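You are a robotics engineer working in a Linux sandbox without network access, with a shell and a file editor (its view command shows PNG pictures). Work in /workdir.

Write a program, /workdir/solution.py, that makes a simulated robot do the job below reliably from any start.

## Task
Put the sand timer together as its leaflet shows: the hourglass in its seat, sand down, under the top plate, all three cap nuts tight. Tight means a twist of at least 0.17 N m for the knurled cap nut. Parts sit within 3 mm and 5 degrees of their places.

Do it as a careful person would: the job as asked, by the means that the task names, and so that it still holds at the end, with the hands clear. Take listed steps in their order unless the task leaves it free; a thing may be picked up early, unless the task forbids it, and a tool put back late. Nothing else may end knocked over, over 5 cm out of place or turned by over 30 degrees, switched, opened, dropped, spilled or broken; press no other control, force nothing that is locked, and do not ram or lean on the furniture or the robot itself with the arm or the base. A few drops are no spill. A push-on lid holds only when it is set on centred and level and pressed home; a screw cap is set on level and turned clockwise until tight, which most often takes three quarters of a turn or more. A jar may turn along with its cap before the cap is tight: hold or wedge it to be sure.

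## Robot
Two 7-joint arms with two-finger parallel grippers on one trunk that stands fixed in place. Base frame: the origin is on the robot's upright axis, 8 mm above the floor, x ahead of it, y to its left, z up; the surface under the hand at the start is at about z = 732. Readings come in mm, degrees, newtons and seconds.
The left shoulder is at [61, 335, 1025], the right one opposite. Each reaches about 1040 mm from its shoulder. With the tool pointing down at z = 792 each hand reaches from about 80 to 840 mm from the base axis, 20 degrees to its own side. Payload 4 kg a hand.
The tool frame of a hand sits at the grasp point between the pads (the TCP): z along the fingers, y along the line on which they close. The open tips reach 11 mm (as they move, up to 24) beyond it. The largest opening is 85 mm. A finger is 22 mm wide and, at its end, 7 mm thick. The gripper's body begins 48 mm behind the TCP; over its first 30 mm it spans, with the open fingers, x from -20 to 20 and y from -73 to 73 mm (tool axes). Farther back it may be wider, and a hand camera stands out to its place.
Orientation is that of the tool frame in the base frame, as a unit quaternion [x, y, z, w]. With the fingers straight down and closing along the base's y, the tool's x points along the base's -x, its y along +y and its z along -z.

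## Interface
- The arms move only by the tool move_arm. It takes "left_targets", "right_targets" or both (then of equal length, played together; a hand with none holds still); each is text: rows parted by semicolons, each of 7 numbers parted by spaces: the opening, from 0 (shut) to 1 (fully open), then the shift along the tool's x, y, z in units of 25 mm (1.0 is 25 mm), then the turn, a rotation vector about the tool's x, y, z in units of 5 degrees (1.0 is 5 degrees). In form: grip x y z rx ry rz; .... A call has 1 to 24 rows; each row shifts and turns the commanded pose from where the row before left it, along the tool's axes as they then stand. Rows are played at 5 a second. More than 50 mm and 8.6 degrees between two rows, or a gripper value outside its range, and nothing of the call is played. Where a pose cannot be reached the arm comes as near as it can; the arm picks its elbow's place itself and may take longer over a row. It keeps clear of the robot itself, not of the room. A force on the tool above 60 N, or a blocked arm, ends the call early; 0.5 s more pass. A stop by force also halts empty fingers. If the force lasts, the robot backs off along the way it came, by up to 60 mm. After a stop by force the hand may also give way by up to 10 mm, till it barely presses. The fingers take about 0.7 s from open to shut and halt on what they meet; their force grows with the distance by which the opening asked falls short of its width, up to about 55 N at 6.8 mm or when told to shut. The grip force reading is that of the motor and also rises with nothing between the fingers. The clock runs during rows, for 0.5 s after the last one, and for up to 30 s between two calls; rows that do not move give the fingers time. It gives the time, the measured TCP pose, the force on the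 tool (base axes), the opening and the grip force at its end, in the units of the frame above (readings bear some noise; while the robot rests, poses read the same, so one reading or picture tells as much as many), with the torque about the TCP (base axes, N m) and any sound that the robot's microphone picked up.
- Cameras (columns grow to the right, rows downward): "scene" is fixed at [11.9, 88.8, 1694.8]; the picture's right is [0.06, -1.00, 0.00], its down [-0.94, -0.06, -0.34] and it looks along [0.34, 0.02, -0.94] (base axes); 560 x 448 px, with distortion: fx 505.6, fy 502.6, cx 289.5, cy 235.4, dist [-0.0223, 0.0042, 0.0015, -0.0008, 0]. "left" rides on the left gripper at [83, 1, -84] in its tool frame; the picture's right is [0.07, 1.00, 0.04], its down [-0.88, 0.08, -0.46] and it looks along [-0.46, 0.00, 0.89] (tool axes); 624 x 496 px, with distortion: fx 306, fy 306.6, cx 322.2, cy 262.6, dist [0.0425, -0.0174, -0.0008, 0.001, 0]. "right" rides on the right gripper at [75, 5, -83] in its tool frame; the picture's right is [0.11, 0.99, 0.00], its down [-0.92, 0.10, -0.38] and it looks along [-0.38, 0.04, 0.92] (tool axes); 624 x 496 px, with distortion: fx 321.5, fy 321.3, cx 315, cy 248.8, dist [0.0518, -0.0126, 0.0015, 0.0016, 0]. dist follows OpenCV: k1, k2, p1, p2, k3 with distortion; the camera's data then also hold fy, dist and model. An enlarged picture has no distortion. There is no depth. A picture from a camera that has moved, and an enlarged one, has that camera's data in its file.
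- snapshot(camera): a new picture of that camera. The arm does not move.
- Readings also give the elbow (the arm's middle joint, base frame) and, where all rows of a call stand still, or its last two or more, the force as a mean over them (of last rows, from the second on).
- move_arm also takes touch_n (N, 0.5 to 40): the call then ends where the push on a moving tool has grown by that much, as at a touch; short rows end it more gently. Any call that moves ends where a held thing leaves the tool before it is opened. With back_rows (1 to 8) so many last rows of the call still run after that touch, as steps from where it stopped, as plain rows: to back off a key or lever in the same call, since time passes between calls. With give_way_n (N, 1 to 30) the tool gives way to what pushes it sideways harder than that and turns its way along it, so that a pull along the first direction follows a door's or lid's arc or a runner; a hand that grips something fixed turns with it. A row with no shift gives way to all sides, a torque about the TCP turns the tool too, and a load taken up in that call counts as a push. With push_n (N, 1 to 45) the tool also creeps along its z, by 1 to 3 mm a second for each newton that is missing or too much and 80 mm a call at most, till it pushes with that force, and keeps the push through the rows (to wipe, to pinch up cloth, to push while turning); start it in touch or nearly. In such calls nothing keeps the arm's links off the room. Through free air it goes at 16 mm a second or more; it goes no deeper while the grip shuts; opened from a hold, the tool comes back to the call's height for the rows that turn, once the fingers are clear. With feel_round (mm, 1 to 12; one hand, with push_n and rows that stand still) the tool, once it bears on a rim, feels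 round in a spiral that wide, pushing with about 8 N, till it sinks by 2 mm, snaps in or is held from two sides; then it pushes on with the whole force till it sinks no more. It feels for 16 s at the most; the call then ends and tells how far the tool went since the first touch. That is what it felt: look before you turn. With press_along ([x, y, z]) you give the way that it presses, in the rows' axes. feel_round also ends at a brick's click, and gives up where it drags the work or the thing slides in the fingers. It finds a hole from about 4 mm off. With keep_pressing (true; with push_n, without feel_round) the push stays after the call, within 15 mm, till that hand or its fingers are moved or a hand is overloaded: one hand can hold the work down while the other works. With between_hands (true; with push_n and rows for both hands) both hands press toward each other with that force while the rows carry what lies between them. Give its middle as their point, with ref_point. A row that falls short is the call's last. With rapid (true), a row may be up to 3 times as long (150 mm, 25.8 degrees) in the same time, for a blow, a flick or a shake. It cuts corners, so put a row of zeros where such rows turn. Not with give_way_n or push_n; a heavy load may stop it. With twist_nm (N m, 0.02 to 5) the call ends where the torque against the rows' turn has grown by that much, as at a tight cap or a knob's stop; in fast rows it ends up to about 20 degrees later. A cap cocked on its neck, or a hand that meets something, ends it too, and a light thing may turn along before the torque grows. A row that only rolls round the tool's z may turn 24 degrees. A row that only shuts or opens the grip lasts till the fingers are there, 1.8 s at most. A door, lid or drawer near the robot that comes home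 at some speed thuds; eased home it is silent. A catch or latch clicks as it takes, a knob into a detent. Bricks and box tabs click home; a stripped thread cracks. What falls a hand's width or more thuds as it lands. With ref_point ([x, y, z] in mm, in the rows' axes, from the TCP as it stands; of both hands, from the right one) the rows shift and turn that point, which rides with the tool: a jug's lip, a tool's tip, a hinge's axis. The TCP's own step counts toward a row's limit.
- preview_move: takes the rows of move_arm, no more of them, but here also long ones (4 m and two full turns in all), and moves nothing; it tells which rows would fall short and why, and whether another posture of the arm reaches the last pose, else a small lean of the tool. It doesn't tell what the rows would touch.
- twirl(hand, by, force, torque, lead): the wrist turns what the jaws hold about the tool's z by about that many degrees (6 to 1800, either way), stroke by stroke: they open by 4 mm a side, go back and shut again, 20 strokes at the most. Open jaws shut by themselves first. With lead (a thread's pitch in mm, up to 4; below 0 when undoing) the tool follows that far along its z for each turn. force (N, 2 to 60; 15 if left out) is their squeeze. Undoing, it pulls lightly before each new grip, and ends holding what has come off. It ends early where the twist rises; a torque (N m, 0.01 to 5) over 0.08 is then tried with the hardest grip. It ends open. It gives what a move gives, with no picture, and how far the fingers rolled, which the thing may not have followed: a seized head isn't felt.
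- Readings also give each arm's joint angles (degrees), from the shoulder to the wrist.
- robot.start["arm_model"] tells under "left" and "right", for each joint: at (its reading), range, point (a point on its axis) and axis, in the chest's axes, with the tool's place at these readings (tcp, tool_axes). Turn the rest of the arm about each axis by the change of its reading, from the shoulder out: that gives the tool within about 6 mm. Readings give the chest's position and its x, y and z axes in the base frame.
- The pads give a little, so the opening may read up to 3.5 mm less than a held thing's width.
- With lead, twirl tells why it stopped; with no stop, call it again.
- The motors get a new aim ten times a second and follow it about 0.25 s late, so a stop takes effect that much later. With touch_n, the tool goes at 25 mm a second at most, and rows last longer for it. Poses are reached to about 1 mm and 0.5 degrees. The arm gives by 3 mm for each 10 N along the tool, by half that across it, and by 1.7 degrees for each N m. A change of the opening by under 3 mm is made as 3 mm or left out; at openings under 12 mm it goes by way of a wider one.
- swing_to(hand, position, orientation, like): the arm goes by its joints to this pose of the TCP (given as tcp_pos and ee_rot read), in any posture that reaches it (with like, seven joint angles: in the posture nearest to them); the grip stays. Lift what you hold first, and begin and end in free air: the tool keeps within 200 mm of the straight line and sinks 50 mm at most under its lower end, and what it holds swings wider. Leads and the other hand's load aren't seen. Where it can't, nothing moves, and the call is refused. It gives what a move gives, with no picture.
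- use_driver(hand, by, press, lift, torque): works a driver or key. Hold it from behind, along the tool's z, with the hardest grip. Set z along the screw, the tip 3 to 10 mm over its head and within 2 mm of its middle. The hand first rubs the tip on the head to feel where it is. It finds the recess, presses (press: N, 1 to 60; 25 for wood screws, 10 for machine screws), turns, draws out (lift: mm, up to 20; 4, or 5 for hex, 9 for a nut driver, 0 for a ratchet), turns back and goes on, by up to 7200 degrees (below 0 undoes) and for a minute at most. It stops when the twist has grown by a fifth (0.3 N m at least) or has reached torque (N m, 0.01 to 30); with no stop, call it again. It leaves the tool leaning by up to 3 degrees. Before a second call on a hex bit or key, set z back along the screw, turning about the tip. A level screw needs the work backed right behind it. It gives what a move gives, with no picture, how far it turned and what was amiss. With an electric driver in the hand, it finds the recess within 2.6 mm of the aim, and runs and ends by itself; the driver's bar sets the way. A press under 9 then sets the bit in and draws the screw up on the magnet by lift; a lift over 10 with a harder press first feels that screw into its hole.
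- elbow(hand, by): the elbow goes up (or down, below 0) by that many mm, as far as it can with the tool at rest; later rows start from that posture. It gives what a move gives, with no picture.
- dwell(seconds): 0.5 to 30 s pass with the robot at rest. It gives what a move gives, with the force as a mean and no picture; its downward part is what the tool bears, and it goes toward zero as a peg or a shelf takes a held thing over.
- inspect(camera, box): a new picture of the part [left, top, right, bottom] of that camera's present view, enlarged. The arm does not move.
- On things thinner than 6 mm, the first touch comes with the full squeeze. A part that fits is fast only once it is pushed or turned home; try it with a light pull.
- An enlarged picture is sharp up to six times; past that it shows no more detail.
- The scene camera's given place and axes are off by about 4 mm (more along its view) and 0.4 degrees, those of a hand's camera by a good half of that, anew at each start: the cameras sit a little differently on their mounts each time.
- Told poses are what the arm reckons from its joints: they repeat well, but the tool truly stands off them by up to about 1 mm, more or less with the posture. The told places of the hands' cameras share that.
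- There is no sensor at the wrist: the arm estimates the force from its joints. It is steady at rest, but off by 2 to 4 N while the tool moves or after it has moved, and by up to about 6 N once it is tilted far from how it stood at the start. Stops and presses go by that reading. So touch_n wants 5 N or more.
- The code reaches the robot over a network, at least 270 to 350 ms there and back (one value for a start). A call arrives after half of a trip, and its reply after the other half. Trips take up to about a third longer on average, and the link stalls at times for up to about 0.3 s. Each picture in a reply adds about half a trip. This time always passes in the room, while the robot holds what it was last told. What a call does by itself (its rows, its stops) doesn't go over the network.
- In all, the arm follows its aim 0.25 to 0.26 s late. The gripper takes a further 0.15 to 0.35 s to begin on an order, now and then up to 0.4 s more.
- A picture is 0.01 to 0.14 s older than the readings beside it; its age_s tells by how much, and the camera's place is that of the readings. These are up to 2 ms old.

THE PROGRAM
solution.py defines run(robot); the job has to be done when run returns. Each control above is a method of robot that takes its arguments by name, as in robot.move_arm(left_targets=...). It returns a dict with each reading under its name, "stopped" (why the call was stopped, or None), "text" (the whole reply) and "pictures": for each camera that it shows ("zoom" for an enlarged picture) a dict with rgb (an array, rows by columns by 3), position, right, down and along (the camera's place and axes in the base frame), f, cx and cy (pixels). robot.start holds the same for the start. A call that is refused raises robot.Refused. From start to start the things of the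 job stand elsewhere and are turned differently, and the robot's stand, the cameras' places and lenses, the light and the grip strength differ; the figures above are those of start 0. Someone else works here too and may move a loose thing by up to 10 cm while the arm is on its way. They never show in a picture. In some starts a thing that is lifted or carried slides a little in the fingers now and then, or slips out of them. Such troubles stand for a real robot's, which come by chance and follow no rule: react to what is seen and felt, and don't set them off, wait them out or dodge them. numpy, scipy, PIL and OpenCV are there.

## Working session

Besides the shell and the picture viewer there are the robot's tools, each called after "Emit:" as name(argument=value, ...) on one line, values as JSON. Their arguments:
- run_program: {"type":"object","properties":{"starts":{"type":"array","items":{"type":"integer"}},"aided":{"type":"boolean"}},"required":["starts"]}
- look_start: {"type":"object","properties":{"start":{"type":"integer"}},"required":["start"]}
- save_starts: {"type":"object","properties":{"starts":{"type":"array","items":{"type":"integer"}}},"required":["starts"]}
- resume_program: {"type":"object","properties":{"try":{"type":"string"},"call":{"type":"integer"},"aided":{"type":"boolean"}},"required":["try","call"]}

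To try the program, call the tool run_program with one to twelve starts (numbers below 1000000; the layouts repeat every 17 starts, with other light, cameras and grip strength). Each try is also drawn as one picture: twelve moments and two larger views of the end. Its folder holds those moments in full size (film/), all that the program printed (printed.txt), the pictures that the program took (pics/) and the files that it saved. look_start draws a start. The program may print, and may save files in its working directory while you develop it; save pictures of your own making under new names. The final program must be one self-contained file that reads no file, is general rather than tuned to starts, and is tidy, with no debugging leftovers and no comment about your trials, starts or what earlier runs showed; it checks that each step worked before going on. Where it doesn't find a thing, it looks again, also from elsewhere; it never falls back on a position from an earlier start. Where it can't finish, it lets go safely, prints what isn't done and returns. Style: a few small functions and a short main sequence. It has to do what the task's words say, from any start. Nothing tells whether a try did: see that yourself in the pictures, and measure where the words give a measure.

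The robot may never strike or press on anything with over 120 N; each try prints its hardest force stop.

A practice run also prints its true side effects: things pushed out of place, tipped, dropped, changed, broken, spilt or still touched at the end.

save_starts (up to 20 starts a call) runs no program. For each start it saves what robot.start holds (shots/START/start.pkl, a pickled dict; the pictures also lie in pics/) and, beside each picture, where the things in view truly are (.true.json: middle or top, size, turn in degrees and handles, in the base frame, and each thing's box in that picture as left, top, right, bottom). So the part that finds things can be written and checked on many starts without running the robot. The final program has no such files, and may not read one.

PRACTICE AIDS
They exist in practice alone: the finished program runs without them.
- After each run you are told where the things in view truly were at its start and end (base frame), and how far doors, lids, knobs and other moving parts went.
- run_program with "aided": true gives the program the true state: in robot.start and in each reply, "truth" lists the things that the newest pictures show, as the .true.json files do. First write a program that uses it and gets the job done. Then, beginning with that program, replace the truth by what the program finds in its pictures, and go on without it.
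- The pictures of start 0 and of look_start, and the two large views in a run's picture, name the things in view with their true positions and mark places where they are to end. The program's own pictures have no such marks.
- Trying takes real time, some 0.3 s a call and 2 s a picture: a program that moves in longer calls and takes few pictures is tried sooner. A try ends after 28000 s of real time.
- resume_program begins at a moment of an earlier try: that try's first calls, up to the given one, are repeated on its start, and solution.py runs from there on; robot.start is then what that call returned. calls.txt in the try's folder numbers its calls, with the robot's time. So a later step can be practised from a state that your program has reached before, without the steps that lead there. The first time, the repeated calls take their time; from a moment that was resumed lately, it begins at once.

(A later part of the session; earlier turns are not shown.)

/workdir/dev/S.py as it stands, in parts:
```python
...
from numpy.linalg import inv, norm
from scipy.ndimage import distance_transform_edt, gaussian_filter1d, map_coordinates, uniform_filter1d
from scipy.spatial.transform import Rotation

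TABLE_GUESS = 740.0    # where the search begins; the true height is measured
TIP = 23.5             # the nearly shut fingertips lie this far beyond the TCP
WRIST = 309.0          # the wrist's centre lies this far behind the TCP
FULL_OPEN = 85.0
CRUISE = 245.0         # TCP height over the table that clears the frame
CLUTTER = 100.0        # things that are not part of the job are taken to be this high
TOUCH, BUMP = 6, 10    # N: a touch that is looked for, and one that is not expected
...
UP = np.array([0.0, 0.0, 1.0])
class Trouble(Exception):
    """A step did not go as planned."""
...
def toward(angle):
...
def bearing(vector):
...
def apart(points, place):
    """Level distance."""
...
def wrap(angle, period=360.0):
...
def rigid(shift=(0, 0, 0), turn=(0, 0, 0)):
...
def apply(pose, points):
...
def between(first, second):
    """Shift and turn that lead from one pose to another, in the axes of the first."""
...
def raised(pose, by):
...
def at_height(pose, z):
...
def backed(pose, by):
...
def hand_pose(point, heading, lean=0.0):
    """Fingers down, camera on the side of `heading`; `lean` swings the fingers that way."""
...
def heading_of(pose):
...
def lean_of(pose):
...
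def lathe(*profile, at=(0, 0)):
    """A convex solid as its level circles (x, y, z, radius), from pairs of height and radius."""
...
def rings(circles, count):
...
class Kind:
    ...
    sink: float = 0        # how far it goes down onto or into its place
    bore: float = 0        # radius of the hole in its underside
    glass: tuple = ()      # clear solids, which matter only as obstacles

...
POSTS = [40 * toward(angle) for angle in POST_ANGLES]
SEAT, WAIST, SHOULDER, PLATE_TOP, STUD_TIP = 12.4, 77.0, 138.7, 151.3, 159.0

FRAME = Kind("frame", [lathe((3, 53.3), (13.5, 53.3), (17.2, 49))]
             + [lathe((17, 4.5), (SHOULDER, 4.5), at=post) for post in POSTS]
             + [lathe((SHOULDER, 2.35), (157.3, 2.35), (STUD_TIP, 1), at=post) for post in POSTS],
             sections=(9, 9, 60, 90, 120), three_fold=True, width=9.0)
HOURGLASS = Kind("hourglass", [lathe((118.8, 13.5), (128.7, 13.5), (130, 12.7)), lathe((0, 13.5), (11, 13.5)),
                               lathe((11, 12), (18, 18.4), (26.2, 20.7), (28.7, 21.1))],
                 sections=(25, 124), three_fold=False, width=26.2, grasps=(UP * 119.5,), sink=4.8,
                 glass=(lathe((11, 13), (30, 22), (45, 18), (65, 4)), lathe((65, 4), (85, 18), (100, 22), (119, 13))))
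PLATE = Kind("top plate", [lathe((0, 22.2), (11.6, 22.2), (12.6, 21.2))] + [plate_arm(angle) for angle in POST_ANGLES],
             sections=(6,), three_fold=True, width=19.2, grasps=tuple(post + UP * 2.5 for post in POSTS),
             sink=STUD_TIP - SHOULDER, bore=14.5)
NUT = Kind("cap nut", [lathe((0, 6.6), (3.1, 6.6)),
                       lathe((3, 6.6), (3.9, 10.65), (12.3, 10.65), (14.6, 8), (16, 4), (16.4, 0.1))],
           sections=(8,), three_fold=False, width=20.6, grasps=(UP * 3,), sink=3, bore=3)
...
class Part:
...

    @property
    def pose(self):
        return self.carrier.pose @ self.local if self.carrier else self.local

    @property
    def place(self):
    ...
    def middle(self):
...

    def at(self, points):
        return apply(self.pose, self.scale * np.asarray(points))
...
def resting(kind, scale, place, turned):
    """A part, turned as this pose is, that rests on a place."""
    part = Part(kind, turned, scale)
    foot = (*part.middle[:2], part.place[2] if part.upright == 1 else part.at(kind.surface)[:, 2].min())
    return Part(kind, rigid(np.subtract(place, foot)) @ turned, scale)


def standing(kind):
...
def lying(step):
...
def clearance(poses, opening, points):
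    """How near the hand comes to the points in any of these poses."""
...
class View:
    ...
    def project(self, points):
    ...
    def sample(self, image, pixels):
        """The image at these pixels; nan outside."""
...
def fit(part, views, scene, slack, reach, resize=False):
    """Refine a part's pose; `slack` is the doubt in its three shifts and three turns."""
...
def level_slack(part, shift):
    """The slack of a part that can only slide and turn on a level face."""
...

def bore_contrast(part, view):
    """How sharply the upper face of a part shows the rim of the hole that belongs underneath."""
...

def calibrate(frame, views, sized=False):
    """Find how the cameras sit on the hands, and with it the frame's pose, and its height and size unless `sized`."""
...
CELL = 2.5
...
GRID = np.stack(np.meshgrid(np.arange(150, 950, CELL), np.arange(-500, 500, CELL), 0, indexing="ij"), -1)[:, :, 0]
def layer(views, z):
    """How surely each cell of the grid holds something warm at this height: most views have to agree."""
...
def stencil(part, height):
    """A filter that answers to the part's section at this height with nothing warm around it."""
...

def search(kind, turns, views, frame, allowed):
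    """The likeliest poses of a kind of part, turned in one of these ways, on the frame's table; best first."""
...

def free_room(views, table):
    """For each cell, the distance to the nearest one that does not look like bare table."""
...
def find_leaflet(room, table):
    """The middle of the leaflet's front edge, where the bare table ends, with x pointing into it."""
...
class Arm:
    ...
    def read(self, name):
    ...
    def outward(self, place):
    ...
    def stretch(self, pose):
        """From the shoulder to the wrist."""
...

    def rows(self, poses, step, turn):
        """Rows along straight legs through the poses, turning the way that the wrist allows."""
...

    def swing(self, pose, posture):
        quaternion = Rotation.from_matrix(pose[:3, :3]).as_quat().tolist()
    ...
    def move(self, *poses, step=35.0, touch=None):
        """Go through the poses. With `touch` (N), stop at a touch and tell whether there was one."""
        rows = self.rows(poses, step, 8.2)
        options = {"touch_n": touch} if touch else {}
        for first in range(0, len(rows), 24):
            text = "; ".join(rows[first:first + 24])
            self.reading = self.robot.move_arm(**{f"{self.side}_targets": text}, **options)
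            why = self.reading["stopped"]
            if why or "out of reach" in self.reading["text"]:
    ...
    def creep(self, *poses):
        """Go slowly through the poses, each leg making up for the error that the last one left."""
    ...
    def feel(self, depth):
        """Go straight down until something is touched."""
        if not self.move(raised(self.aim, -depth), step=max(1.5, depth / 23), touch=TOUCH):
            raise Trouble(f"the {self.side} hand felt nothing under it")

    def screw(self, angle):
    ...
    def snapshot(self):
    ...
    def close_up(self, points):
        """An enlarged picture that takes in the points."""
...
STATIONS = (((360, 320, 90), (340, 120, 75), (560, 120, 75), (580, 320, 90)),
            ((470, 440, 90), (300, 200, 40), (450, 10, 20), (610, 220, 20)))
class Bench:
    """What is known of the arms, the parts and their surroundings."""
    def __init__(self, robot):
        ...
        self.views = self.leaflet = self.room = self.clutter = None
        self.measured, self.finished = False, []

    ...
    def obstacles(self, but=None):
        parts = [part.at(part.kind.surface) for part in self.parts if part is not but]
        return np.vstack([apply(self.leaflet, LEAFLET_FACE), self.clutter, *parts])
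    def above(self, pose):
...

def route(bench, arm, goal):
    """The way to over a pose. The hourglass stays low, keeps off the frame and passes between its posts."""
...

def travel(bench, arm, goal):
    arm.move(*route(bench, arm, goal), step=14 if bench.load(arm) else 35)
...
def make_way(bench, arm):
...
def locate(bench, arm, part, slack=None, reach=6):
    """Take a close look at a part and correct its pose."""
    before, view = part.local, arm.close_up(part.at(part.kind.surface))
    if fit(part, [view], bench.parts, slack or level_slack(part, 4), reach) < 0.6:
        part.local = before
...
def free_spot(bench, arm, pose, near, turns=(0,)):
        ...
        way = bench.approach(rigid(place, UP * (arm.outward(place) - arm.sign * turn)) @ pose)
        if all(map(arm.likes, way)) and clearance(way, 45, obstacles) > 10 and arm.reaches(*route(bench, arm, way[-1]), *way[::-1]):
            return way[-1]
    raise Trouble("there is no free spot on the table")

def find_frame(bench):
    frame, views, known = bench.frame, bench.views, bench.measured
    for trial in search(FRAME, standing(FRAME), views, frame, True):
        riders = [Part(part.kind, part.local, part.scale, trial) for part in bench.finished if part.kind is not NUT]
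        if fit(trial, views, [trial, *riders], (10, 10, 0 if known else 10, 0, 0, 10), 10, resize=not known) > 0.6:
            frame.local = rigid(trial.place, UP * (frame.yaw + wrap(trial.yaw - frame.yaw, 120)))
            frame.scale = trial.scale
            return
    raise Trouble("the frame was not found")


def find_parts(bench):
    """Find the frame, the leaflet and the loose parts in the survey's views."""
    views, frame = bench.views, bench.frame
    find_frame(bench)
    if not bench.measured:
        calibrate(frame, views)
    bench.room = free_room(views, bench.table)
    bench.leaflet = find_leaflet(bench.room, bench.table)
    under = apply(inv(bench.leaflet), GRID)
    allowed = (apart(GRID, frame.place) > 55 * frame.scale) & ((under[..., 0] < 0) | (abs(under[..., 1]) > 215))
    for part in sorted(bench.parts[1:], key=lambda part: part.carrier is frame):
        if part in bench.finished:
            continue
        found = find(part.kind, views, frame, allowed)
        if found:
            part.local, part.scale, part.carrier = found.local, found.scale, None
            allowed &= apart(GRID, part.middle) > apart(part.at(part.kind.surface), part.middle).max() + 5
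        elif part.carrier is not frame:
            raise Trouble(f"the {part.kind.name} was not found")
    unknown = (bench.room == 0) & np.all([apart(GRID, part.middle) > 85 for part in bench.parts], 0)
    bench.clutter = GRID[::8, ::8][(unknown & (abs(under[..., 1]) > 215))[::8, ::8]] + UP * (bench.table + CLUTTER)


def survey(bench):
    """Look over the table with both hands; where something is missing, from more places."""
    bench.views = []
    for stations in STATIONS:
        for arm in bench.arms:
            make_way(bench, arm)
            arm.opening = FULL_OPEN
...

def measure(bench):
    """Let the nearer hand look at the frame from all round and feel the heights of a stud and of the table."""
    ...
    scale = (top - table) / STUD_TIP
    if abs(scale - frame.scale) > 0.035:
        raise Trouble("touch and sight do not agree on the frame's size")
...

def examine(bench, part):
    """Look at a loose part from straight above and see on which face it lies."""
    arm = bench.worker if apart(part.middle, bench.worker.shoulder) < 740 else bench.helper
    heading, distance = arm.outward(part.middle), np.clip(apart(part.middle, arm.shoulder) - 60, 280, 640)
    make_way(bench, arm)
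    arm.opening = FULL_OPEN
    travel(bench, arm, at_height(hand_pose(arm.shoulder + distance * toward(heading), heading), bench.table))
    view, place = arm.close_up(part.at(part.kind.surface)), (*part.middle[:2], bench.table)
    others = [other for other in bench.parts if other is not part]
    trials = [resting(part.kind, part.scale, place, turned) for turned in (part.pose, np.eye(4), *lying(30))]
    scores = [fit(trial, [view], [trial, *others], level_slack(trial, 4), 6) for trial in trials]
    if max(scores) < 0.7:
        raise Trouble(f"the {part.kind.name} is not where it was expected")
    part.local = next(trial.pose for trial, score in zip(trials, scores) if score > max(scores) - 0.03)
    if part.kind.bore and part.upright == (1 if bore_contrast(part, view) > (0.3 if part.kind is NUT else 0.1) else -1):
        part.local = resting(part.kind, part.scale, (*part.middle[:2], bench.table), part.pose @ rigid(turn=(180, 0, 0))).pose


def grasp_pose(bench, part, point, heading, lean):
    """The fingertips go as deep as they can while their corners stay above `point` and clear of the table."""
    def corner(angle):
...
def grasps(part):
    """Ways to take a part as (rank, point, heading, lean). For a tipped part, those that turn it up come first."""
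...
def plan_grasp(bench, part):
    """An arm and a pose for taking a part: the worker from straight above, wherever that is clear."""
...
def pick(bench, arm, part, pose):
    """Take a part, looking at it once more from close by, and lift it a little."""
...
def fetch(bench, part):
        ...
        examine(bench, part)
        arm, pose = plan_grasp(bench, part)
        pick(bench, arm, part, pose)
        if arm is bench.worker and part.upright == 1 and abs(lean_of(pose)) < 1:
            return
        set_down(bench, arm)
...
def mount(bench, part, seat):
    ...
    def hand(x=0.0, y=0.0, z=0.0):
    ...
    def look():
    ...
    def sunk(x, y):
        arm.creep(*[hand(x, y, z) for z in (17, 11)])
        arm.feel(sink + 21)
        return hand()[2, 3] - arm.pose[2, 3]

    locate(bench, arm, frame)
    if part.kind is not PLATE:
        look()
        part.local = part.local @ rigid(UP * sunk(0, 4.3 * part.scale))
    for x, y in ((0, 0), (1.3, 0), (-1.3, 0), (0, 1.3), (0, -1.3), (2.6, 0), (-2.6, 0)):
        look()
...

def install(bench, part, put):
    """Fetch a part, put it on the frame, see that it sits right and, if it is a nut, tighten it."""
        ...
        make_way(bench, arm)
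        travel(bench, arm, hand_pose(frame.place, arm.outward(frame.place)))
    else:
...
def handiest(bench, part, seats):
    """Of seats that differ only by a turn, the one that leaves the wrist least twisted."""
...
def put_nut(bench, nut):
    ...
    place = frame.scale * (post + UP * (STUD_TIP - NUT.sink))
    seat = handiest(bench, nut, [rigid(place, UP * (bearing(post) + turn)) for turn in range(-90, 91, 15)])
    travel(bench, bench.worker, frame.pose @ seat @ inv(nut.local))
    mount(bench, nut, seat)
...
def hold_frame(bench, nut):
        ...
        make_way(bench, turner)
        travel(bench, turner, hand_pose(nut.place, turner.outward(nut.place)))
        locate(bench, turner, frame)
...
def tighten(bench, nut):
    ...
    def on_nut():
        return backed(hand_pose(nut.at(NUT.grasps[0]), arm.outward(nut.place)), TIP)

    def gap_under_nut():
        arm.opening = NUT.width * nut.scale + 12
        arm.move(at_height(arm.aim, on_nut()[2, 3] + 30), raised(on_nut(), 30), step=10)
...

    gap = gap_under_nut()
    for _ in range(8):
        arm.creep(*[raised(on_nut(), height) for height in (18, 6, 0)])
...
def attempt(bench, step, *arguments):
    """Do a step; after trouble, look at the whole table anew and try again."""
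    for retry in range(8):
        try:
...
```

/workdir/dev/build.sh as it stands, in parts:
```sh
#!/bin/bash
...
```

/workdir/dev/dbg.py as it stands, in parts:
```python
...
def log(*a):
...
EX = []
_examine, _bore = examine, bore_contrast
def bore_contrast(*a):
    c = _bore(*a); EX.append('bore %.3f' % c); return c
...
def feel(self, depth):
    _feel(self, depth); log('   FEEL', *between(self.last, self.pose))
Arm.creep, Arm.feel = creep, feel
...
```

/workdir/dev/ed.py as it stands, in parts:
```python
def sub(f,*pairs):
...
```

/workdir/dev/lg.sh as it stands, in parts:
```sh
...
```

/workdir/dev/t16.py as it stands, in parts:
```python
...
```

View /tmp/a.png

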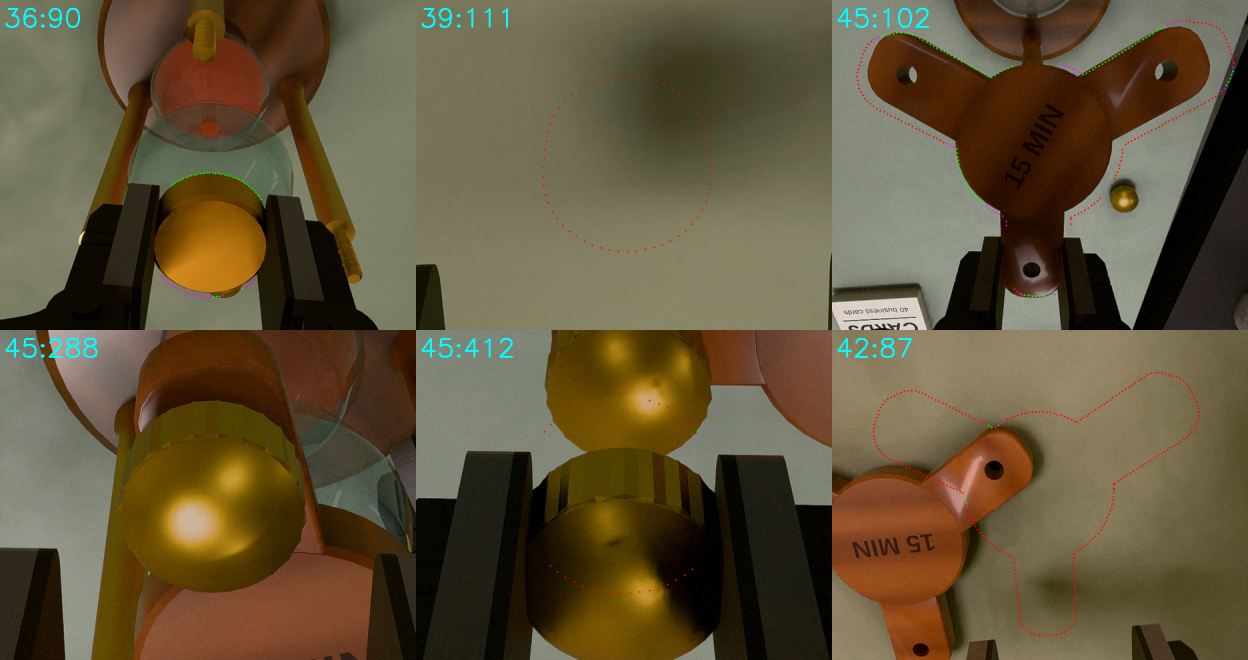

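```bash
cd /workdir; dev/lg.sh 020_start36 | grep -v ERR | awk '/pick>jaws/{c++} c==1' | grep -v creep | head -42 | cut -c1-140; cd dev; python3 t16.py 312 020_start36:61,66,72,78 020_start37:61,66,72 020_start38:61
```

```text
57 pick>jaws r t122 [606.9, -17.7, 870.2] h29.9 l0.4 F [-0.7, -0.3, 0.3] w 25.7 67.5 q7 -16.0 ez 1261.0
58 pick r t124 [606.6, -16.8, 920.6] h30.0 l0.4 F [0.0, 0.4, -2.2] w 25.7 67.7 q7 -14.8 ez 1274.0
59 put_hourglass r t126 [607.6, -14.9, 922.2] h-43.5 l0.5 F [-0.8, -0.4, -1.5] w 25.7 68.4 q7 -82.5 ez 1283.8
 FIT frame 1 q0.99 d [-0.79 0.07 0.] [0. 0. 0.01] at [526.08 -163.79 730.5] -35.7 s0.966
 FIT hourglass held 1 q1.00 d [0.44 0.53 -0.19] [-0.29 0.09 -0.] at [-1.38 -0.47 139.88] 136.8 s0.966
62 put_hourglass>travel r t133 [527.6, -162.5, 920.1] h-44.1 l0.5 F [-0.3, -0.7, -1.9] w 25.7 68.2 q7 -76.8 ez 1373.1
 FIT frame 1 q0.99 d [0.52 -0.26 0.] [0. 0. 0.05] at [526.35 -164.31 730.5] -35.6 s0.966
64 put_hourglass>mount>look r t135 [528.4, -163.4, 911.8] h-44.1 l0.5 F [-0.8, 0.1, -0.8] w 25.7 67.9 q7 -76.8 ez 1370.0
 FIT frame 1 q0.97 d [-0.08 0.32 0.] [0. 0. 0.03] at [526.48 -164. 730.5] -35.6 s0.966
 FIT hourglass held 1 q1.00 d [-0.2 -0.23 -0.11] [0.49 0.13 0.] at [-1.18 -0.7 139.99] 136.3 s0.966
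69 put_hourglass>mount>sunk>feel r t143 [524.6, -167.7, 882.5] h-43.4 l0.1 F [-0.8, 0.3, -0.7] w 25.7 67.7 q7 -76.9 ez 1364.1 stopped in row
 FEEL [0.35 -0.56 15.61] [0.3 -0.1 -0.13]
70 put_hourglass>mount>look r t145 [525.9, -165.4, 906.5] h-43.5 l-0.1 F [-0.7, -0.8, -2.0] w 25.7 67.5 q7 -76.3 ez 1370.1
 FIT frame 1 q0.98 d [-0.69 -1.83 0.] [0. 0. 0.11] at [524.85 -165.09 730.5] -35.5 s0.966
 FIT hourglass held 1 q0.63 d [-0.42 -0.04 -0.26] [0.09 -1.01 -0.] at [-0.74 -0.73 135.64] 136.8 s0.966
75 put_hourglass>mount>sunk>feel r t152 [522.7, -164.6, 882.7] h-43.5 l0.9 F [-0.3, 0.7, 0.5] w 25.7 67.5 q7 -78.1 ez 1364.9 stopped in row 
 FEEL [-0.07 0.49 11.04] [-0.34 -0.29 0.08]
76 put_hourglass>mount>look r t154 [522.9, -164.0, 906.9] h-43.4 l1.6 F [0.0, -0.3, -2.0] w 25.7 67.6 q7 -77.5 ez 1374.9
 FIT frame 1 q1.00 d [-0.66 -0.36 0.] [0. 0. -0.03] at [524.1 -164.99 730.5] -35.5 s0.966
 FIT hourglass held 1 q0.60 d [-0.15 0.07 -0.19] [-0.13 0.14 0.] at [-0.6 -0.66 135.83] 136.9 s0.966
81 put_hourglass>mount>sunk>feel r t161 [521.7, -163.4, 882.5] h-43.4 l0.9 F [-0.4, -0.6, -0.1] w 25.7 67.5 q7 -77.9 ez 1366.1 stopped in ro
 FEEL [0.13 0.21 11.44] [-0.21 -0.15 -0.05]
82 put_hourglass>mount>look r t162 [521.9, -164.0, 907.1] h-43.5 l0.9 F [-1.0, 0.1, -1.9] w 25.7 68.3 q7 -76.8 ez 1374.0
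 FIT frame 1 q0.99 d [-1.41 -0.16 0.] [0. 0. 0.03] at [522.86 -164.3 730.5] -35.5 s0.966
 FIT hourglass held 1 q0.63 d [-0.16 -0.01 -0.19] [0.03 0.12 -0.] at [-0.44 -0.67 136.03] 136.8 s0.966
87 put_hourglass>mount>sunk>feel r t170 [522.6, -164.6, 882.7] h-43.5 l0.8 F [-0.4, 0.3, 0.2] w 25.7 67.9 q7 -77.3 ez 1365.9 stopped in row 
 FEEL [0.29 0.05 11.44] [-0.28 -0.14 0.09]
88 put_hourglass>mount>look r t172 [521.4, -162.9, 907.3] h-43.1 l1.3 F [-0.7, -1.4, -1.1] w 25.7 67.5 q7 -76.6 ez 1375.9
 FIT frame 1 q0.98 d [0.34 0.31 0.] [0. 0. 0.] at [523.32 -164.25 730.5] -35.5 s0.966
 FIT hourglass held 1 q0.59 d [-0.19 -0.08 -0.22] [0.17 0.22 0.] at [-0.25 -0.75 136.25] 137.3 s0.966
PRINT Trouble: the hourglass is not where it was expected.
91 withdraw>make_safe>set_down>free_spot>reaches preview_move every row is in reach
92 withdraw>make_safe>set_down>travel r t179 [427.0, -163.0, 914.4] h30.5 l1.4 F [0.1, 0.1, -1.7] w 25.7 67.8 q7 -17.8 ez 1400.0
93 withdraw>make_safe>set_down>travel r t181 [347.7, -160.6, 913.3] h30.5 l1.4 F [-0.3, -1.8, -1.3] w 25.7 67.8 q7 -21.3 ez 1423.1
95 withdraw>make_safe>set_down>feel r t187 [349.5, -161.5, 870.4] h30.5 l0.7 F [-0.1, -0.7, -0.3] w 25.7 67.9 q7 -26.8 ez 1407.8 stopped in 
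 FEEL [0.31 0.68 16.13] [0.19 -0.21 -0.08]
96 withdraw>make_safe>set_down>let_go>jaws r t189 [349.6, -161.4, 870.4] h30.5 l0.7 F [-0.4, -1.0, -0.4] w 37.2 0.0 q7 -26.8 ez 1407.8
97 withdraw>make_safe>set_down>let_go r t192 [348.4, -161.5, 960.1] h30.5 l0.8 F [-0.1, -0.6, -1.2] w 37.2 0.1 q7 -14.9 ez 1433.1
98 withdraw>make_safe>let_go>jaws l t194 [380.1, 519.9, 1080.0] h60.1 l-0.2 F [-1.2, -0.1, -0.4] w 85.2 0.1 q7 -28.2 ez 1441.0
99 withdraw>make_safe>let_go l t195 [380.1, 519.9, 1080.0] h60.1 l-0.2 F [-1.2, -0.1, -0.3] w 85.2 0.0 q7 -28.2 ez 1441.0
100 withdraw>park r t196 [348.7, -161.6, 975.9] h30.5 l0.8 F [-0.8, -0.4, -0.5] w 37.2 0.2 q7 -13.2 ez 1435.0
101 withdraw>park>reaches preview_move every row is in reach
```

View /tmp/a.png

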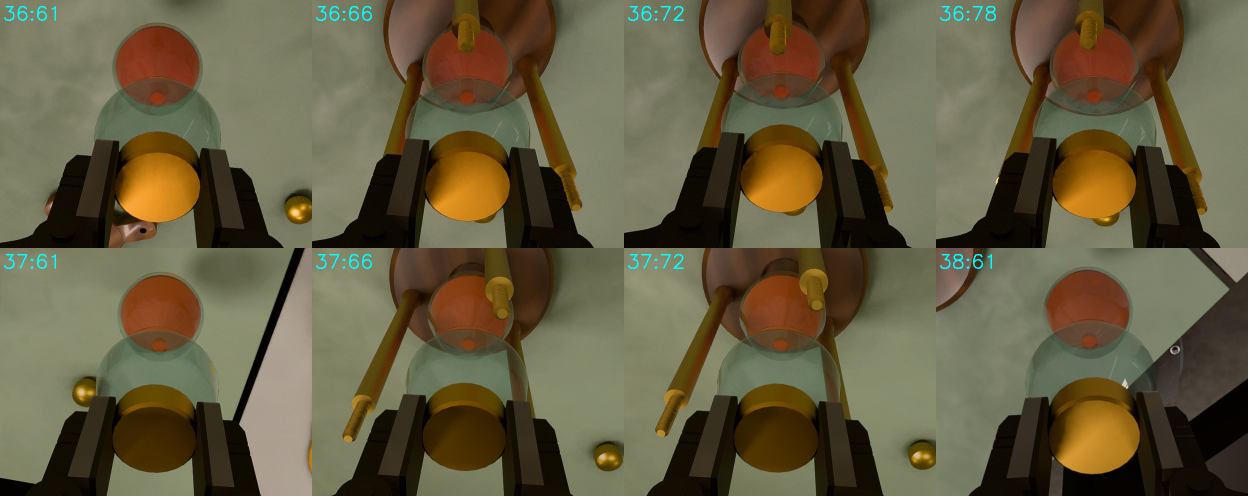

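```bash
cd /workdir/dev; python3 - <<'E'
from ed import *
sub('p0_head.py',('from scipy.ndimage import distance_transform_edt, gaussian_filter1d, map_coordinates, uniform_filter1d\n',
'from scipy.ndimage import distance_transform_edt, gaussian_filter1d, map_coordinates, maximum_filter1d, uniform_filter1d\nfrom scipy.spatial import KDTree\n'))
sub('p1_models.py',('SEAT, WAIST, SHOULDER, PLATE_TOP, STUD_TIP = 12.4, 77.0,','SEAT, BASE_TOP, WAIST, SHOULDER, PLATE_TOP, STUD_TIP = 12.4, 17.2, 77.0,'),
('(17.2, 49)','(BASE_TOP, 49)'),('lathe((17, 4.5)','lathe((BASE_TOP, 4.5)'),('sink=4.8,','sink=BASE_TOP - SEAT,'),
('''    def at(self, points):''','''    @property
    def surface(self):
        return self.at(self.kind.surface)

    def at(self, points):'''),
('part.at(kind.surface)','part.surface'),
('    bore: float = 0        # radius of the hole in its underside\n','    bore: tuple = ()       # the hole in its underside: its radius and the least contrast of its rim\n'),
('bore=14.5','bore=(14.5, 0.1)'),('bore=3)','bore=(3, 0.3))'))
block('p3_vision.py','def bore_contrast','def calibrate','''def shows_bore(part, view):
    """Whether the upper face of a part shows the rim of the hole that belongs underneath."""
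    radius, contrast = part.kind.bore
    circles = lathe(*[(part.kind.height / 2, radius + out) for out in np.arange(-1.5, 1.6, 0.2)])
    pixels = view.project(part.middle + part.scale * rings(circles, 36))
    shade = view.sample(np.log(cv2.blur(view.rgb.sum(-1), (3, 3)) + 20), pixels).reshape(-1, 36)
    return np.median(abs(shade[3:] - shade[:-3]).max(0)) > contrast


''')
block('p3_vision.py','def search(','def free_room','''def search(kind, turns, views, floor, scale, allowed):
    """The likeliest poses of a kind of part that rests at this height, turned in one of these ways; best first."""
    guesses = [resting(kind, scale, UP * floor, turned) for turned in turns]
    heights = guesses[0].at(np.outer(kind.sections, UP))[:, 2]
    layers = [layer(views, z) for z in heights]
    scores = allowed * np.mean([[cv2.filter2D(cells, -1, stencil(guess, z)) for guess in guesses]
                                for cells, z in zip(layers, heights)], 0)
    for _ in range(12 if kind is NUT else 5):
        which, *cell = np.unravel_index(scores.argmax(), scores.shape)
        place = GRID[tuple(cell)]
        yield Part(kind, rigid(place) @ guesses[which].pose, scale)
        scores[:, apart(GRID, place) < 16] = 0


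def find(kind, views, frame, allowed):
    """A part of this kind on the allowed cells, if the views show one: on the table, propped up or in the frame."""
    table, inside = frame.place[2], apart(GRID, frame.place) < 58 * frame.scale
    ways = [(turns, table, ~inside, 0) for turns in (standing(kind), lying(8))]
    if kind is HOURGLASS:
        ways += [(standing(kind), table + BASE_TOP * frame.scale, inside, (0, 0, 4, 0, 0, 0)),
                 (lying(8), table + 8, True, (8, 0, 0, 0, 12, 0))]
    if kind is PLATE:
        ways += [(standing(kind), table + 8, True, (0, 0, 8, 12, 12, 0))]
    for turns, floor, zone, freedom in ways:
        cells, best, found = allowed & zone, 0.85, None
        for trial in search(kind, turns, views, floor, frame.scale, cells):
            score = fit(trial, views, [frame, trial], np.add(level_slack(trial, 5), freedom), 6)
            if score > best and apart(GRID[cells], trial.middle).min(initial=np.inf) < CELL:
                best, found = score, trial
            if best > 0.93:
                break
        if found:
            return found
    return None


''')
block('p4_arm.py','    def rows(','    def swing','''    def path(self, poses, step, turn=8.2):
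        """Short steps along straight legs through the poses, turning the way that the wrist allows."""
        path, joint = [self.aim], -self.sign * self.read("joint angles")[6]
        twist = joint + wrap(self.twist(self.aim) - joint)
        for begin, goal in zip((self.aim, *poses), poses):
            spin = wrap(heading_of(goal) - heading_of(begin))
            twist += spin - wrap(bearing(self.stretch(goal)) - bearing(self.stretch(begin)))
            if abs(spin) > 5:
                spin, twist = spin + wrap(twist) - twist, wrap(twist)
            shift, tilt = goal[:3, 3] - begin[:3, 3], between(rigid(turn=UP * spin) @ begin, goal)[1]
            count = int(max(norm(shift) / step, np.hypot(spin, norm(tilt)) / turn)) + 1
            for share in np.arange(1, count + 1) / count:
                path.append(rigid(turn=UP * spin * share) @ begin @ rigid(turn=tilt * share))
                path[-1][:3, 3] = begin[:3, 3] + shift * share
        return path

    def targets(self, path):
        steps = [between(first, second) for first, second in zip(path, path[1:])]
        rows = [(self.opening / FULL_OPEN, *shift / 25, *turn / 5) for shift, turn in steps]
        return {f"{self.side}_targets": "; ".join(" ".join(f"{value:.5f}" for value in row) for row in rows)}

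    def reaches(self, *poses):
        path = self.path(poses, 35)
        path = [path[round(index)] for index in np.linspace(0, len(path) - 1, min(len(path), ROWS + 1))]
        return "short" not in self.robot.preview_move(**self.targets(path))["text"]

''')
sub('p4_arm.py',('''        rows = self.rows(poses, step, 8.2)
        options = {"touch_n": touch} if touch else {}
        for first in range(0, len(rows), 24):
            text = "; ".join(rows[first:first + 24])
            self.reading = self.robot.move_arm(**{f"{self.side}_targets": text}, **options)
''','''        path, options = self.path(poses, step), {"touch_n": touch} if touch else {}
        for first in range(0, len(path) - 1, ROWS):
            self.reading = self.robot.move_arm(**self.targets(path[first:first + ROWS + 1]), **options)
'''),
('''        """Go straight down until something is touched."""
        if not self.move(raised(self.aim, -depth), step=max(1.5, depth / 23), touch=TOUCH):
            raise Trouble(f"the {self.side} hand felt nothing under it")
''','''        """Go straight down until something is touched. Tells whether it was."""
        return self.move(raised(self.aim, -depth), step=max(1.5, depth / (ROWS - 1)), touch=TOUCH)
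'''))
sub('p0_head.py',('FULL_OPEN = 85.0\n','FULL_OPEN = 85.0\nROWS = 24              # the most that one call takes\n'))
sub('p5_bench.py',('self.measured, self.finished = False, []','self.measured, self.finished, self.missing = False, [], []'),
('parts = [part.at(part.kind.surface) for part in self.parts if part is not but]','parts = [part.surface for part in self.parts if part not in (but, *self.missing)]'),
('search(FRAME, standing(FRAME), views, frame, True)','search(FRAME, standing(FRAME), views, bench.table, frame.scale, True)'),
('arm.close_up(part.at(part.kind.surface))','arm.close_up(part.surface)'),
('reach) < 0.6:','reach) < 0.7:'),
('''        if all(map(arm.likes, way)) and clearance(way, 45, obstacles) > 10 and arm.reaches(*route(bench, arm, way[-1]), *way[::-1]):
''','''        roomy = all(map(arm.likes, way)) and clearance(way, 45, obstacles) > 10
        if roomy and arm.reaches(*route(bench, arm, way[-1]), *way[1:]):
'''))
block('p5_bench.py','def route(','def travel(','''def lowest_pass(bench, arm, pose):
    """How low the hand can carry its load over the place of this pose."""
    load = bench.load(arm)
    points = bench.obstacles(but=load)
    points = points[np.argsort(apart(points, pose[:3, 3]))[:2500]]
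    tree = KDTree(points)
    for z in bench.table + np.arange(CRUISE, 60, -15):
        lower = at_height(pose, z - 15)
        body = apply(lower @ load.local, load.scale * load.kind.surface[::3])
        if min(tree.query(body)[0].min(), body[:, 2].min() - bench.table, clearance([lower], arm.width, points)) < 25:
            break
    return z


def glass_route(bench, arm, goal):
    """The hourglass keeps off the frame, except to pass between two posts."""
    glass, frame = bench.hourglass, bench.frame
    start, end = (apply(pose @ glass.local, UP * glass.scale * HOURGLASS.height) for pose in (arm.aim, goal))
    first, last = (bearing(point - frame.place) for point in (start, end))
    points, radius, top = [start], 85 * frame.scale, bench.table + 180 * frame.scale
    if apart(start, frame.place) < 35:
        points, first = [start, frame.place], last - wrap(last - frame.yaw - 60, 120)
    elif apart(end, frame.place) < 35:
        last = first - wrap(first - frame.yaw - 60, 120)
    if min(apart(np.linspace(start, end), frame.place)) < radius:
        points += [frame.place + radius * toward(first + turn) for turn in np.linspace(0, wrap(last - first), 7)]
    return [raised(arm.aim, top - start[2])] + [rigid((*point[:2], top) - end) @ goal for point in (*points, end)]


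def route(bench, arm, goal):
    """The way to over a pose. A load is carried no higher than the things under it require."""
    if not bench.load(arm):
        return [bench.above(arm.aim), bench.above(goal)]
    if bench.load(arm) is bench.hourglass:
        return glass_route(bench, arm, goal)
    path = arm.path([at_height(goal, arm.aim[2, 3])], 27, 16)
    heights = maximum_filter1d([lowest_pass(bench, arm, pose) for pose in path], 3)
    return [at_height(pose, z) for pose, z in zip(path, heights)]


''')
block('p5_bench.py','def find_frame(','def measure(','''def find_frame(bench):
    """Tells whether the survey's views show the frame."""
    frame, views, known = bench.frame, bench.views, bench.measured
    for trial in search(FRAME, standing(FRAME), views, bench.table, frame.scale, True):
        riders = [Part(part.kind, part.local, part.scale, trial) for part in bench.finished if part.kind is not NUT]
        if fit(trial, views, [trial, *riders], (10, 10, 0 if known else 10, 0, 0, 10), 10, resize=not known) > 0.6:
            frame.local = rigid(trial.place, UP * (frame.yaw + wrap(trial.yaw - frame.yaw, 120)))
            frame.scale = trial.scale
            if not known:
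                calibrate(frame, views)
            return True
    return False


def find_parts(bench):
    """Find the leaflet, the loose parts and the things around them in the survey's views."""
    views, frame = bench.views, bench.frame
    bench.room, bench.missing = free_room(views, bench.table), []
    bench.leaflet = find_leaflet(bench.room, bench.table)
    depth, along, _ = np.moveaxis(apply(inv(bench.leaflet), GRID), -1, 0)
    beside = abs(along) > 215
    allowed, unknown = beside | (depth < 0), beside & (bench.room == 0) & (apart(GRID, frame.place) > 85)
    loose = [part for part in bench.parts[1:] if part not in bench.finished]
    for part in sorted(loose, key=lambda part: part.carrier is frame):
        found = find(part.kind, views, frame, allowed)
        if found:
            part.local, part.scale, part.carrier = found.local, found.scale, None
            allowed &= KDTree(part.surface[:, :2]).query(GRID[..., :2], distance_upper_bound=8)[0] > 8
            unknown &= apart(GRID, part.middle) > 85
        elif part.carrier is not frame:
            bench.missing.append(part)
    bench.clutter = GRID[::8, ::8][unknown[::8, ::8]] + UP * (bench.table + CLUTTER)


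def survey(bench):
    """Look over the table with both hands; where something is missing, from more places."""
    bench.views = []
    for stations in STATIONS:
        for arm in bench.arms:
            make_way(bench, arm)
            arm.opening = FULL_OPEN
            for x, y, heading in stations:
                travel(bench, arm, hand_pose((x, arm.sign * y, TABLE_GUESS + 335), arm.sign * heading))
                bench.views.append(arm.snapshot())
        if find_frame(bench):
            find_parts(bench)
            if not bench.missing or stations is STATIONS[-1]:
                return
    raise Trouble("the frame was not found")


def touch_height(bench, arm, pose):
    """How high the shut fingertips stand when they touch what lies at about this pose; the lower of two tries."""
    arm.opening, heights = 0, []
    travel(bench, arm, pose)
    for _ in range(2):
        arm.creep(raised(pose, 16))
        if not arm.feel(34):
            raise Trouble(f"the {arm.side} hand felt nothing under it")
        heights.append(arm.pose[2, 3] - TIP)
        arm.move(raised(pose, 25))
    return min(heights)


''')
sub('p5_bench.py',('if abs(scale - frame.scale) > 0.035:','if abs(scale - frame.scale) > 0.025:'))
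block('p6_handling.py','def examine(','def grasp_pose','''def examine(bench, part):
    """Look at a loose part from straight above and see on which face it lies."""
    if part in bench.missing:
        raise Trouble(f"the {part.kind.name} was not found")
    arm = bench.worker if apart(part.middle, bench.worker.shoulder) < 740 else bench.helper
    heading, distance = arm.outward(part.middle), np.clip(apart(part.middle, arm.shoulder) - 60, 280, 640)
    make_way(bench, arm)
    arm.opening = FULL_OPEN
    travel(bench, arm, at_height(hand_pose(arm.shoulder + distance * toward(heading), heading), bench.table))
    view, others = arm.close_up(part.surface), [other for other in bench.parts if other not in (part, *bench.missing)]
    trials = [resting(part.kind, part.scale, part.foot, turned) for turned in (part.pose, np.eye(4), *lying(30))]
    scores = [fit(trial, [view], [trial, *others], level_slack(trial, 4), 6) for trial in trials]
    if max(scores) < 0.75:
        raise Trouble(f"the {part.kind.name} is not where it was expected")
    part.local = next(trial.pose for trial, score in zip(trials, scores) if score > max(scores) - 0.03)
    if part.kind.bore and part.upright == (1 if shows_bore(part, view) else -1):
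        part.local = resting(part.kind, part.scale, part.foot, part.pose @ rigid(turn=(180, 0, 0))).pose


''')
sub('p1_models.py',('''    def at(self, points):''','''    @property
    def foot(self):
        return np.append(self.middle[:2], self.surface[:, 2].min())

    def at(self, points):'''),
('''    part = Part(kind, turned, scale)
    foot = (*part.middle[:2], part.place[2] if part.upright == 1 else part.surface[:, 2].min())
    return Part(kind, rigid(np.subtract(place, foot)) @ turned, scale)
''','''    part = Part(kind, turned, scale)
    return Part(kind, rigid(place - (part.place if kind is FRAME else part.foot)) @ turned, scale)
'''))
sub('p6_handling.py',('''        arm, pose = plan_grasp(bench, part)
        pick(bench, arm, part, pose)
        if arm is bench.worker and part.upright == 1 and abs(lean_of(pose)) < 1:
''','''        level = part.pose[2, 2] > 0.998 and part.foot[2] < bench.table + 6
        arm, pose = plan_grasp(bench, part)
        pick(bench, arm, part, pose)
        if level and arm is bench.worker and arm.grasp_lean == 0:
'''))
sub('p7_steps.py',('''        arm.feel(sink + 21)
        return hand()[2, 3] - arm.pose[2, 3]

    locate(bench, arm, frame)
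    if part.kind is not PLATE:
        look()
        part.local = part.local @ rigid(UP * sunk(0, 4.3 * part.scale))
''','''        if not arm.feel(sink + 21):
            raise Trouble(f"there is nothing under the {part.kind.name}")
        return hand()[2, 3] - arm.pose[2, 3]

    if part.kind is NUT:    # it sinks so little that the height of its underside is felt first, beside the bore
        look()
        part.local = part.local @ rigid(UP * np.clip(sunk(0, 4.3 * part.scale), -4, 4))
'''),
('''        travel(bench, arm, hand_pose(frame.place, arm.outward(frame.place)))''','''        travel(bench, arm, over(bench, arm, part.place))'''),
('''def install(''','''def over(bench, arm, point):
    """The fingertips at a point on the frame, turned so that the camera sees it against the table, not the wood."""
    inward = bearing(bench.frame.place - point)
    return backed(hand_pose(point, inward + np.clip(wrap(arm.outward(point) - inward), -90, 90)), TIP)


def install('''),
('''    seat = handiest(bench, nut, [rigid(place, UP * (bearing(post) + turn)) for turn in range(-90, 91, 15)])
''','''    seat = rigid(place, UP * (heading_of(over(bench, bench.worker, frame.at(post))) + 180 - frame.yaw))
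'''),
('hand_pose(nut.place, turner.outward(nut.place))','over(bench, turner, nut.place)'),
('backed(hand_pose(nut.at(NUT.grasps[0]), arm.outward(nut.place)), TIP)','over(bench, arm, nut.at(NUT.grasps[0]))'),
('    gap = gap_under_nut()\n    for _','    gap_under_nut()\n    for _'),
('for retry in range(8)','for retry in range(12)'))
sub('dbg.py',('_examine, _bore = examine, bore_contrast\ndef bore_contrast(*a):','_examine, _bore = examine, shows_bore\ndef shows_bore(*a):'),
("    _feel(self, depth); log('   FEEL', *between(self.last, self.pose))","    r = _feel(self, depth); log('   FEEL', *between(self.last, self.pose)); return r"))
E
grep -n "bench.parts\b" p*.py
cat > t18.py <<'E'
from off import *
from S import *
import time
for r in sys.argv[1:]:
    arms,V=load(r); V=[v for v in V if v.kind=='snapshot']
    groups=[[V[0]]]
    for v in V[1:]:
        if len(groups[-1])<8: groups[-1].append(v)
        else: groups.append([v])
    b=Bench(arms['left'].robot); b.arms=[arms['left'],arms['right']]
    for g in groups[:3]:
        b.views=g; t=time.time(); ok=find_frame(b); find_parts(b); b.measured=True
        print(r,g[0].call,ok,'%.1fs'%(time.time()-t),*[(p.kind.name[:3],p.foot.round(),round(p.pose[2,2],2)) if p not in b.missing else 'MISSING' for p in b.parts])
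E
python3 t18.py 020_start38 | sed 's/array//g; s/np.float64//g'
```

```text
p5_bench.py:97:    if fit(part, [view], bench.parts, slack or level_slack(part, 4), reach) < 0.7:
p5_bench.py:139:    loose = [part for part in bench.parts[1:] if part not in bench.finished]
p5_bench.py:200:    for part in bench.parts:
p6_handling.py:18:    view, others = arm.close_up(part.surface), [other for other in bench.parts if other not in (part, *bench.missing)]
020_start38 8 True 3.0s ('fra', ([ 476., -211.,  741.]), (1.0)) ('hou', ([ 368., -284.,  738.]), (1.0)) ('top', ([516., 105., 738.]), (1.0)) ('cap', ([445., -88., 738.]), (1.0)) ('cap', ([493., -34., 738.]), (1.0)) ('cap', ([559., -57., 738.]), (1.0))
020_start38 72 True 4.5s ('fra', ([ 476., -211.,  741.]), (1.0)) ('hou', ([ 497., -210.,  754.]), (1.0)) ('top', ([516., 105., 738.]), (1.0)) ('cap', ([445., -88., 738.]), (1.0)) ('cap', ([493., -34., 738.]), (1.0)) ('cap', ([559., -57., 738.]), (1.0))
020_start38 96 True 5.1s ('fra', ([ 476., -211.,  741.]), (1.0)) ('hou', ([ 497., -211.,  754.]), (1.0)) ('top', ([517., 105., 738.]), (1.0)) ('cap', ([493., -34., 738.]), (1.0)) ('cap', ([445., -88., 738.]), (1.0)) ('cap', ([559., -57., 738.]), (1.0))
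```

```bash
cd /workdir/dev; cat > t19.py <<'E'
from off import *
from S import *
arms,V=load('020_start38'); V=[v for v in V if v.kind=='snapshot'][8:16]
ims=[]
for v in V:
    c=v.project(np.array([478,-210,830.])).astype(int); im=cv2.copyMakeBorder(bgr(v),100,100,100,100,0)[c[1]+10:c[1]+190,c[0]+10:c[0]+190]
    ims.append(cv2.resize(im,(312,312),interpolation=cv2.INTER_CUBIC) if im.size else np.zeros((312,312,3),np.uint8))
cv2.imwrite('/tmp/a.png',np.vstack([np.hstack(ims[i:i+4]) for i in (0,4)]))
E
python3 t19.py
```

```text
(no output)
```

View /tmp/a.png

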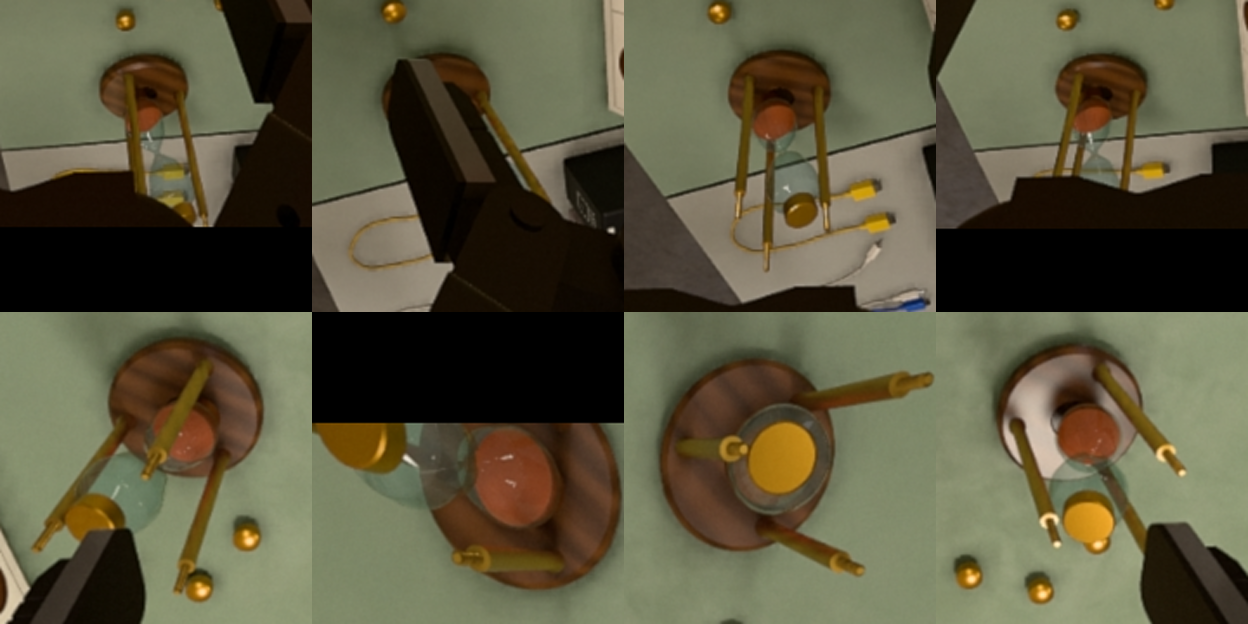

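```bash
cd /workdir/dev; sed -i 's/inside, (0, 0, 4, 0, 0, 0))/inside, (25, 25, 4, 15, 15, 0))/' p3_vision.py; sed -i 's/round(p.pose\[2,2\],2))/p.pose[:3,2])/; s/groups\[:3\]/groups[1:5]/; s/for p in b.parts\]/for p in b.parts[1:2]]/' t18.py;  python3 t18.py 020_start38 | sed 's/array//g; s/np.float64//g'
```

```text
020_start38 72 True 5.3s ('hou', ([ 496., -213.,  754.]), ([0.  , 0.04, 1.  ]))
020_start38 96 True 4.7s ('hou', ([ 487., -210.,  753.]), ([ 0.15, -0.01,  0.99]))
020_start38 124 True 4.7s ('hou', ([ 491., -208.,  754.]), ([ 0.08, -0.03,  1.  ]))
020_start38 148 True 4.8s ('hou', ([ 487., -210.,  753.]), ([ 0.15, -0.01,  0.99]))
```

```bash
cd /workdir/dev; cat > t19.py <<'E'
from off import *
from S import *
import re
ims=[]
for s in (36,37,39,40,41,42,43,44,45,46,50):
    run='020_start%d'%s; L=open('/workdir/runs/'+run+'/log.txt').read()
    c=int(re.findall(r'(\d+) put_hourglass>mount>let_go',L)[-1])
    arms,V=load(run); v=min([v for v in V if v.call>c],key=lambda v:v.call)
    ims.append(bgr(v)); ims.append(cv2.applyColorMap((v.excess*255).clip(0,255).astype(np.uint8),cv2.COLORMAP_JET))
mont(ims,6,'/tmp/a.png',208)
E
python3 t19.py
```

```text
(no output)
```

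View /tmp/a.png

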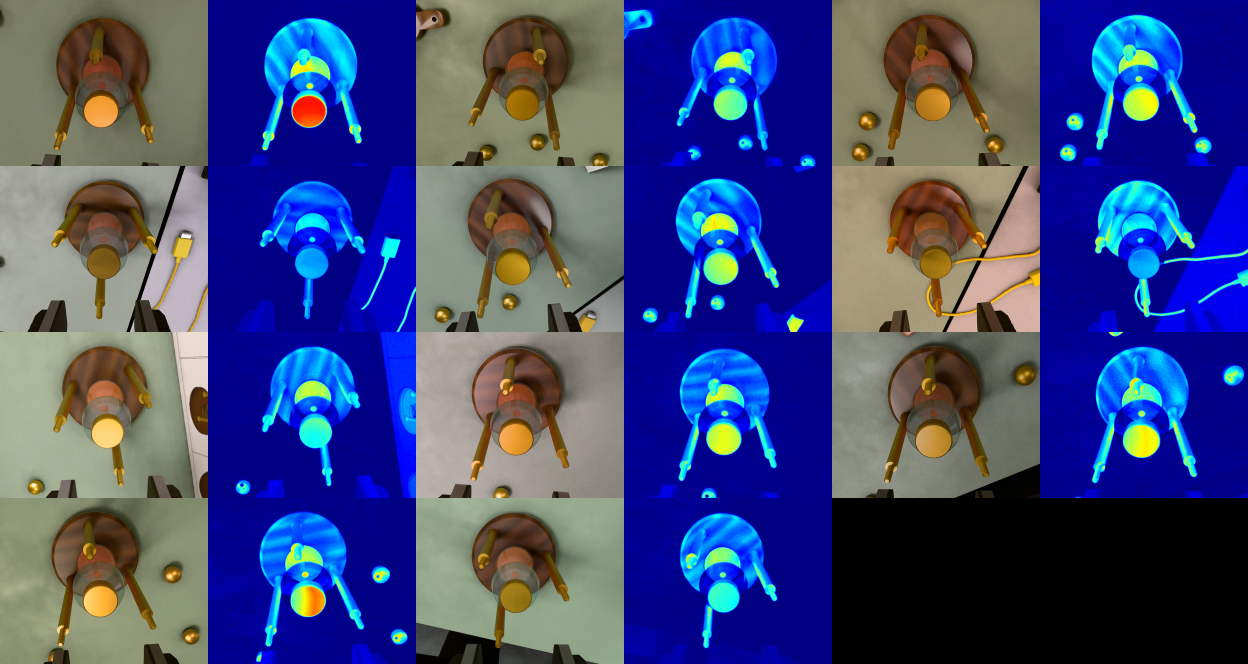

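```bash
cd /workdir/dev; python3 - <<'E'
from ed import *
sub('p3_vision.py',('inside, (25, 25, 4, 15, 15, 0))','inside, (0, 0, 4, 0, 0, 0))'),
('''        if found:
            return found
''','''        if found:
            return off_the_posts(found, frame) if zone is inside else found
'''),
('''def find(kind''','''def off_the_posts(glass, frame):
    """In the frame only the hourglass's cap shows well. One that is too near a post for the bulb means a lean."""
    cap = glass.at(UP * HOURGLASS.height)
    post = min(frame.at(POSTS), key=lambda post: apart(post, cap))
    if apart(post, cap) < 24.5 * glass.scale:
        glass.local = rigid(cap, 12 * toward(bearing(post - cap) + 90)) @ rigid(-cap) @ glass.local
    return glass


def find(kind'''))
sub('p5_bench.py',('points, first = [start, frame.place], last','points, first = [frame.place], last'))
E
python3 t18.py 020_start38 | sed 's/array//g; s/np.float64//g'; ./build.sh dev/dbg.py; grep -n "" ../runs/020_start38/calls.txt | sed -n 1,3p | cut -c1-150; awk '$0 ~ /13[0-4]\.[0-9]/' ../runs/020_start38/calls.txt | head -8 | cut -c1-150
```

```text
020_start38 72 True 4.6s ('hou', ([ 482., -211.,  755.]), ([0.21, 0.01, 0.98]))
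020_start38 96 True 4.6s ('hou', ([ 482., -212.,  754.]), ([0.21, 0.01, 0.98]))
020_start38 124 True 4.6s ('hou', ([ 482., -211.,  755.]), ([0.21, 0.01, 0.98]))
020_start38 148 True 4.6s ('hou', ([ 482., -212.,  754.]), ([0.21, 0.01, 0.98]))
1199 solution.py
1:1 1.0 s move_arm
2:2 1.4 s preview_move
3:3 7.2 s move_arm
62 131.5 s move_arm
63 133.4 s move_arm
```

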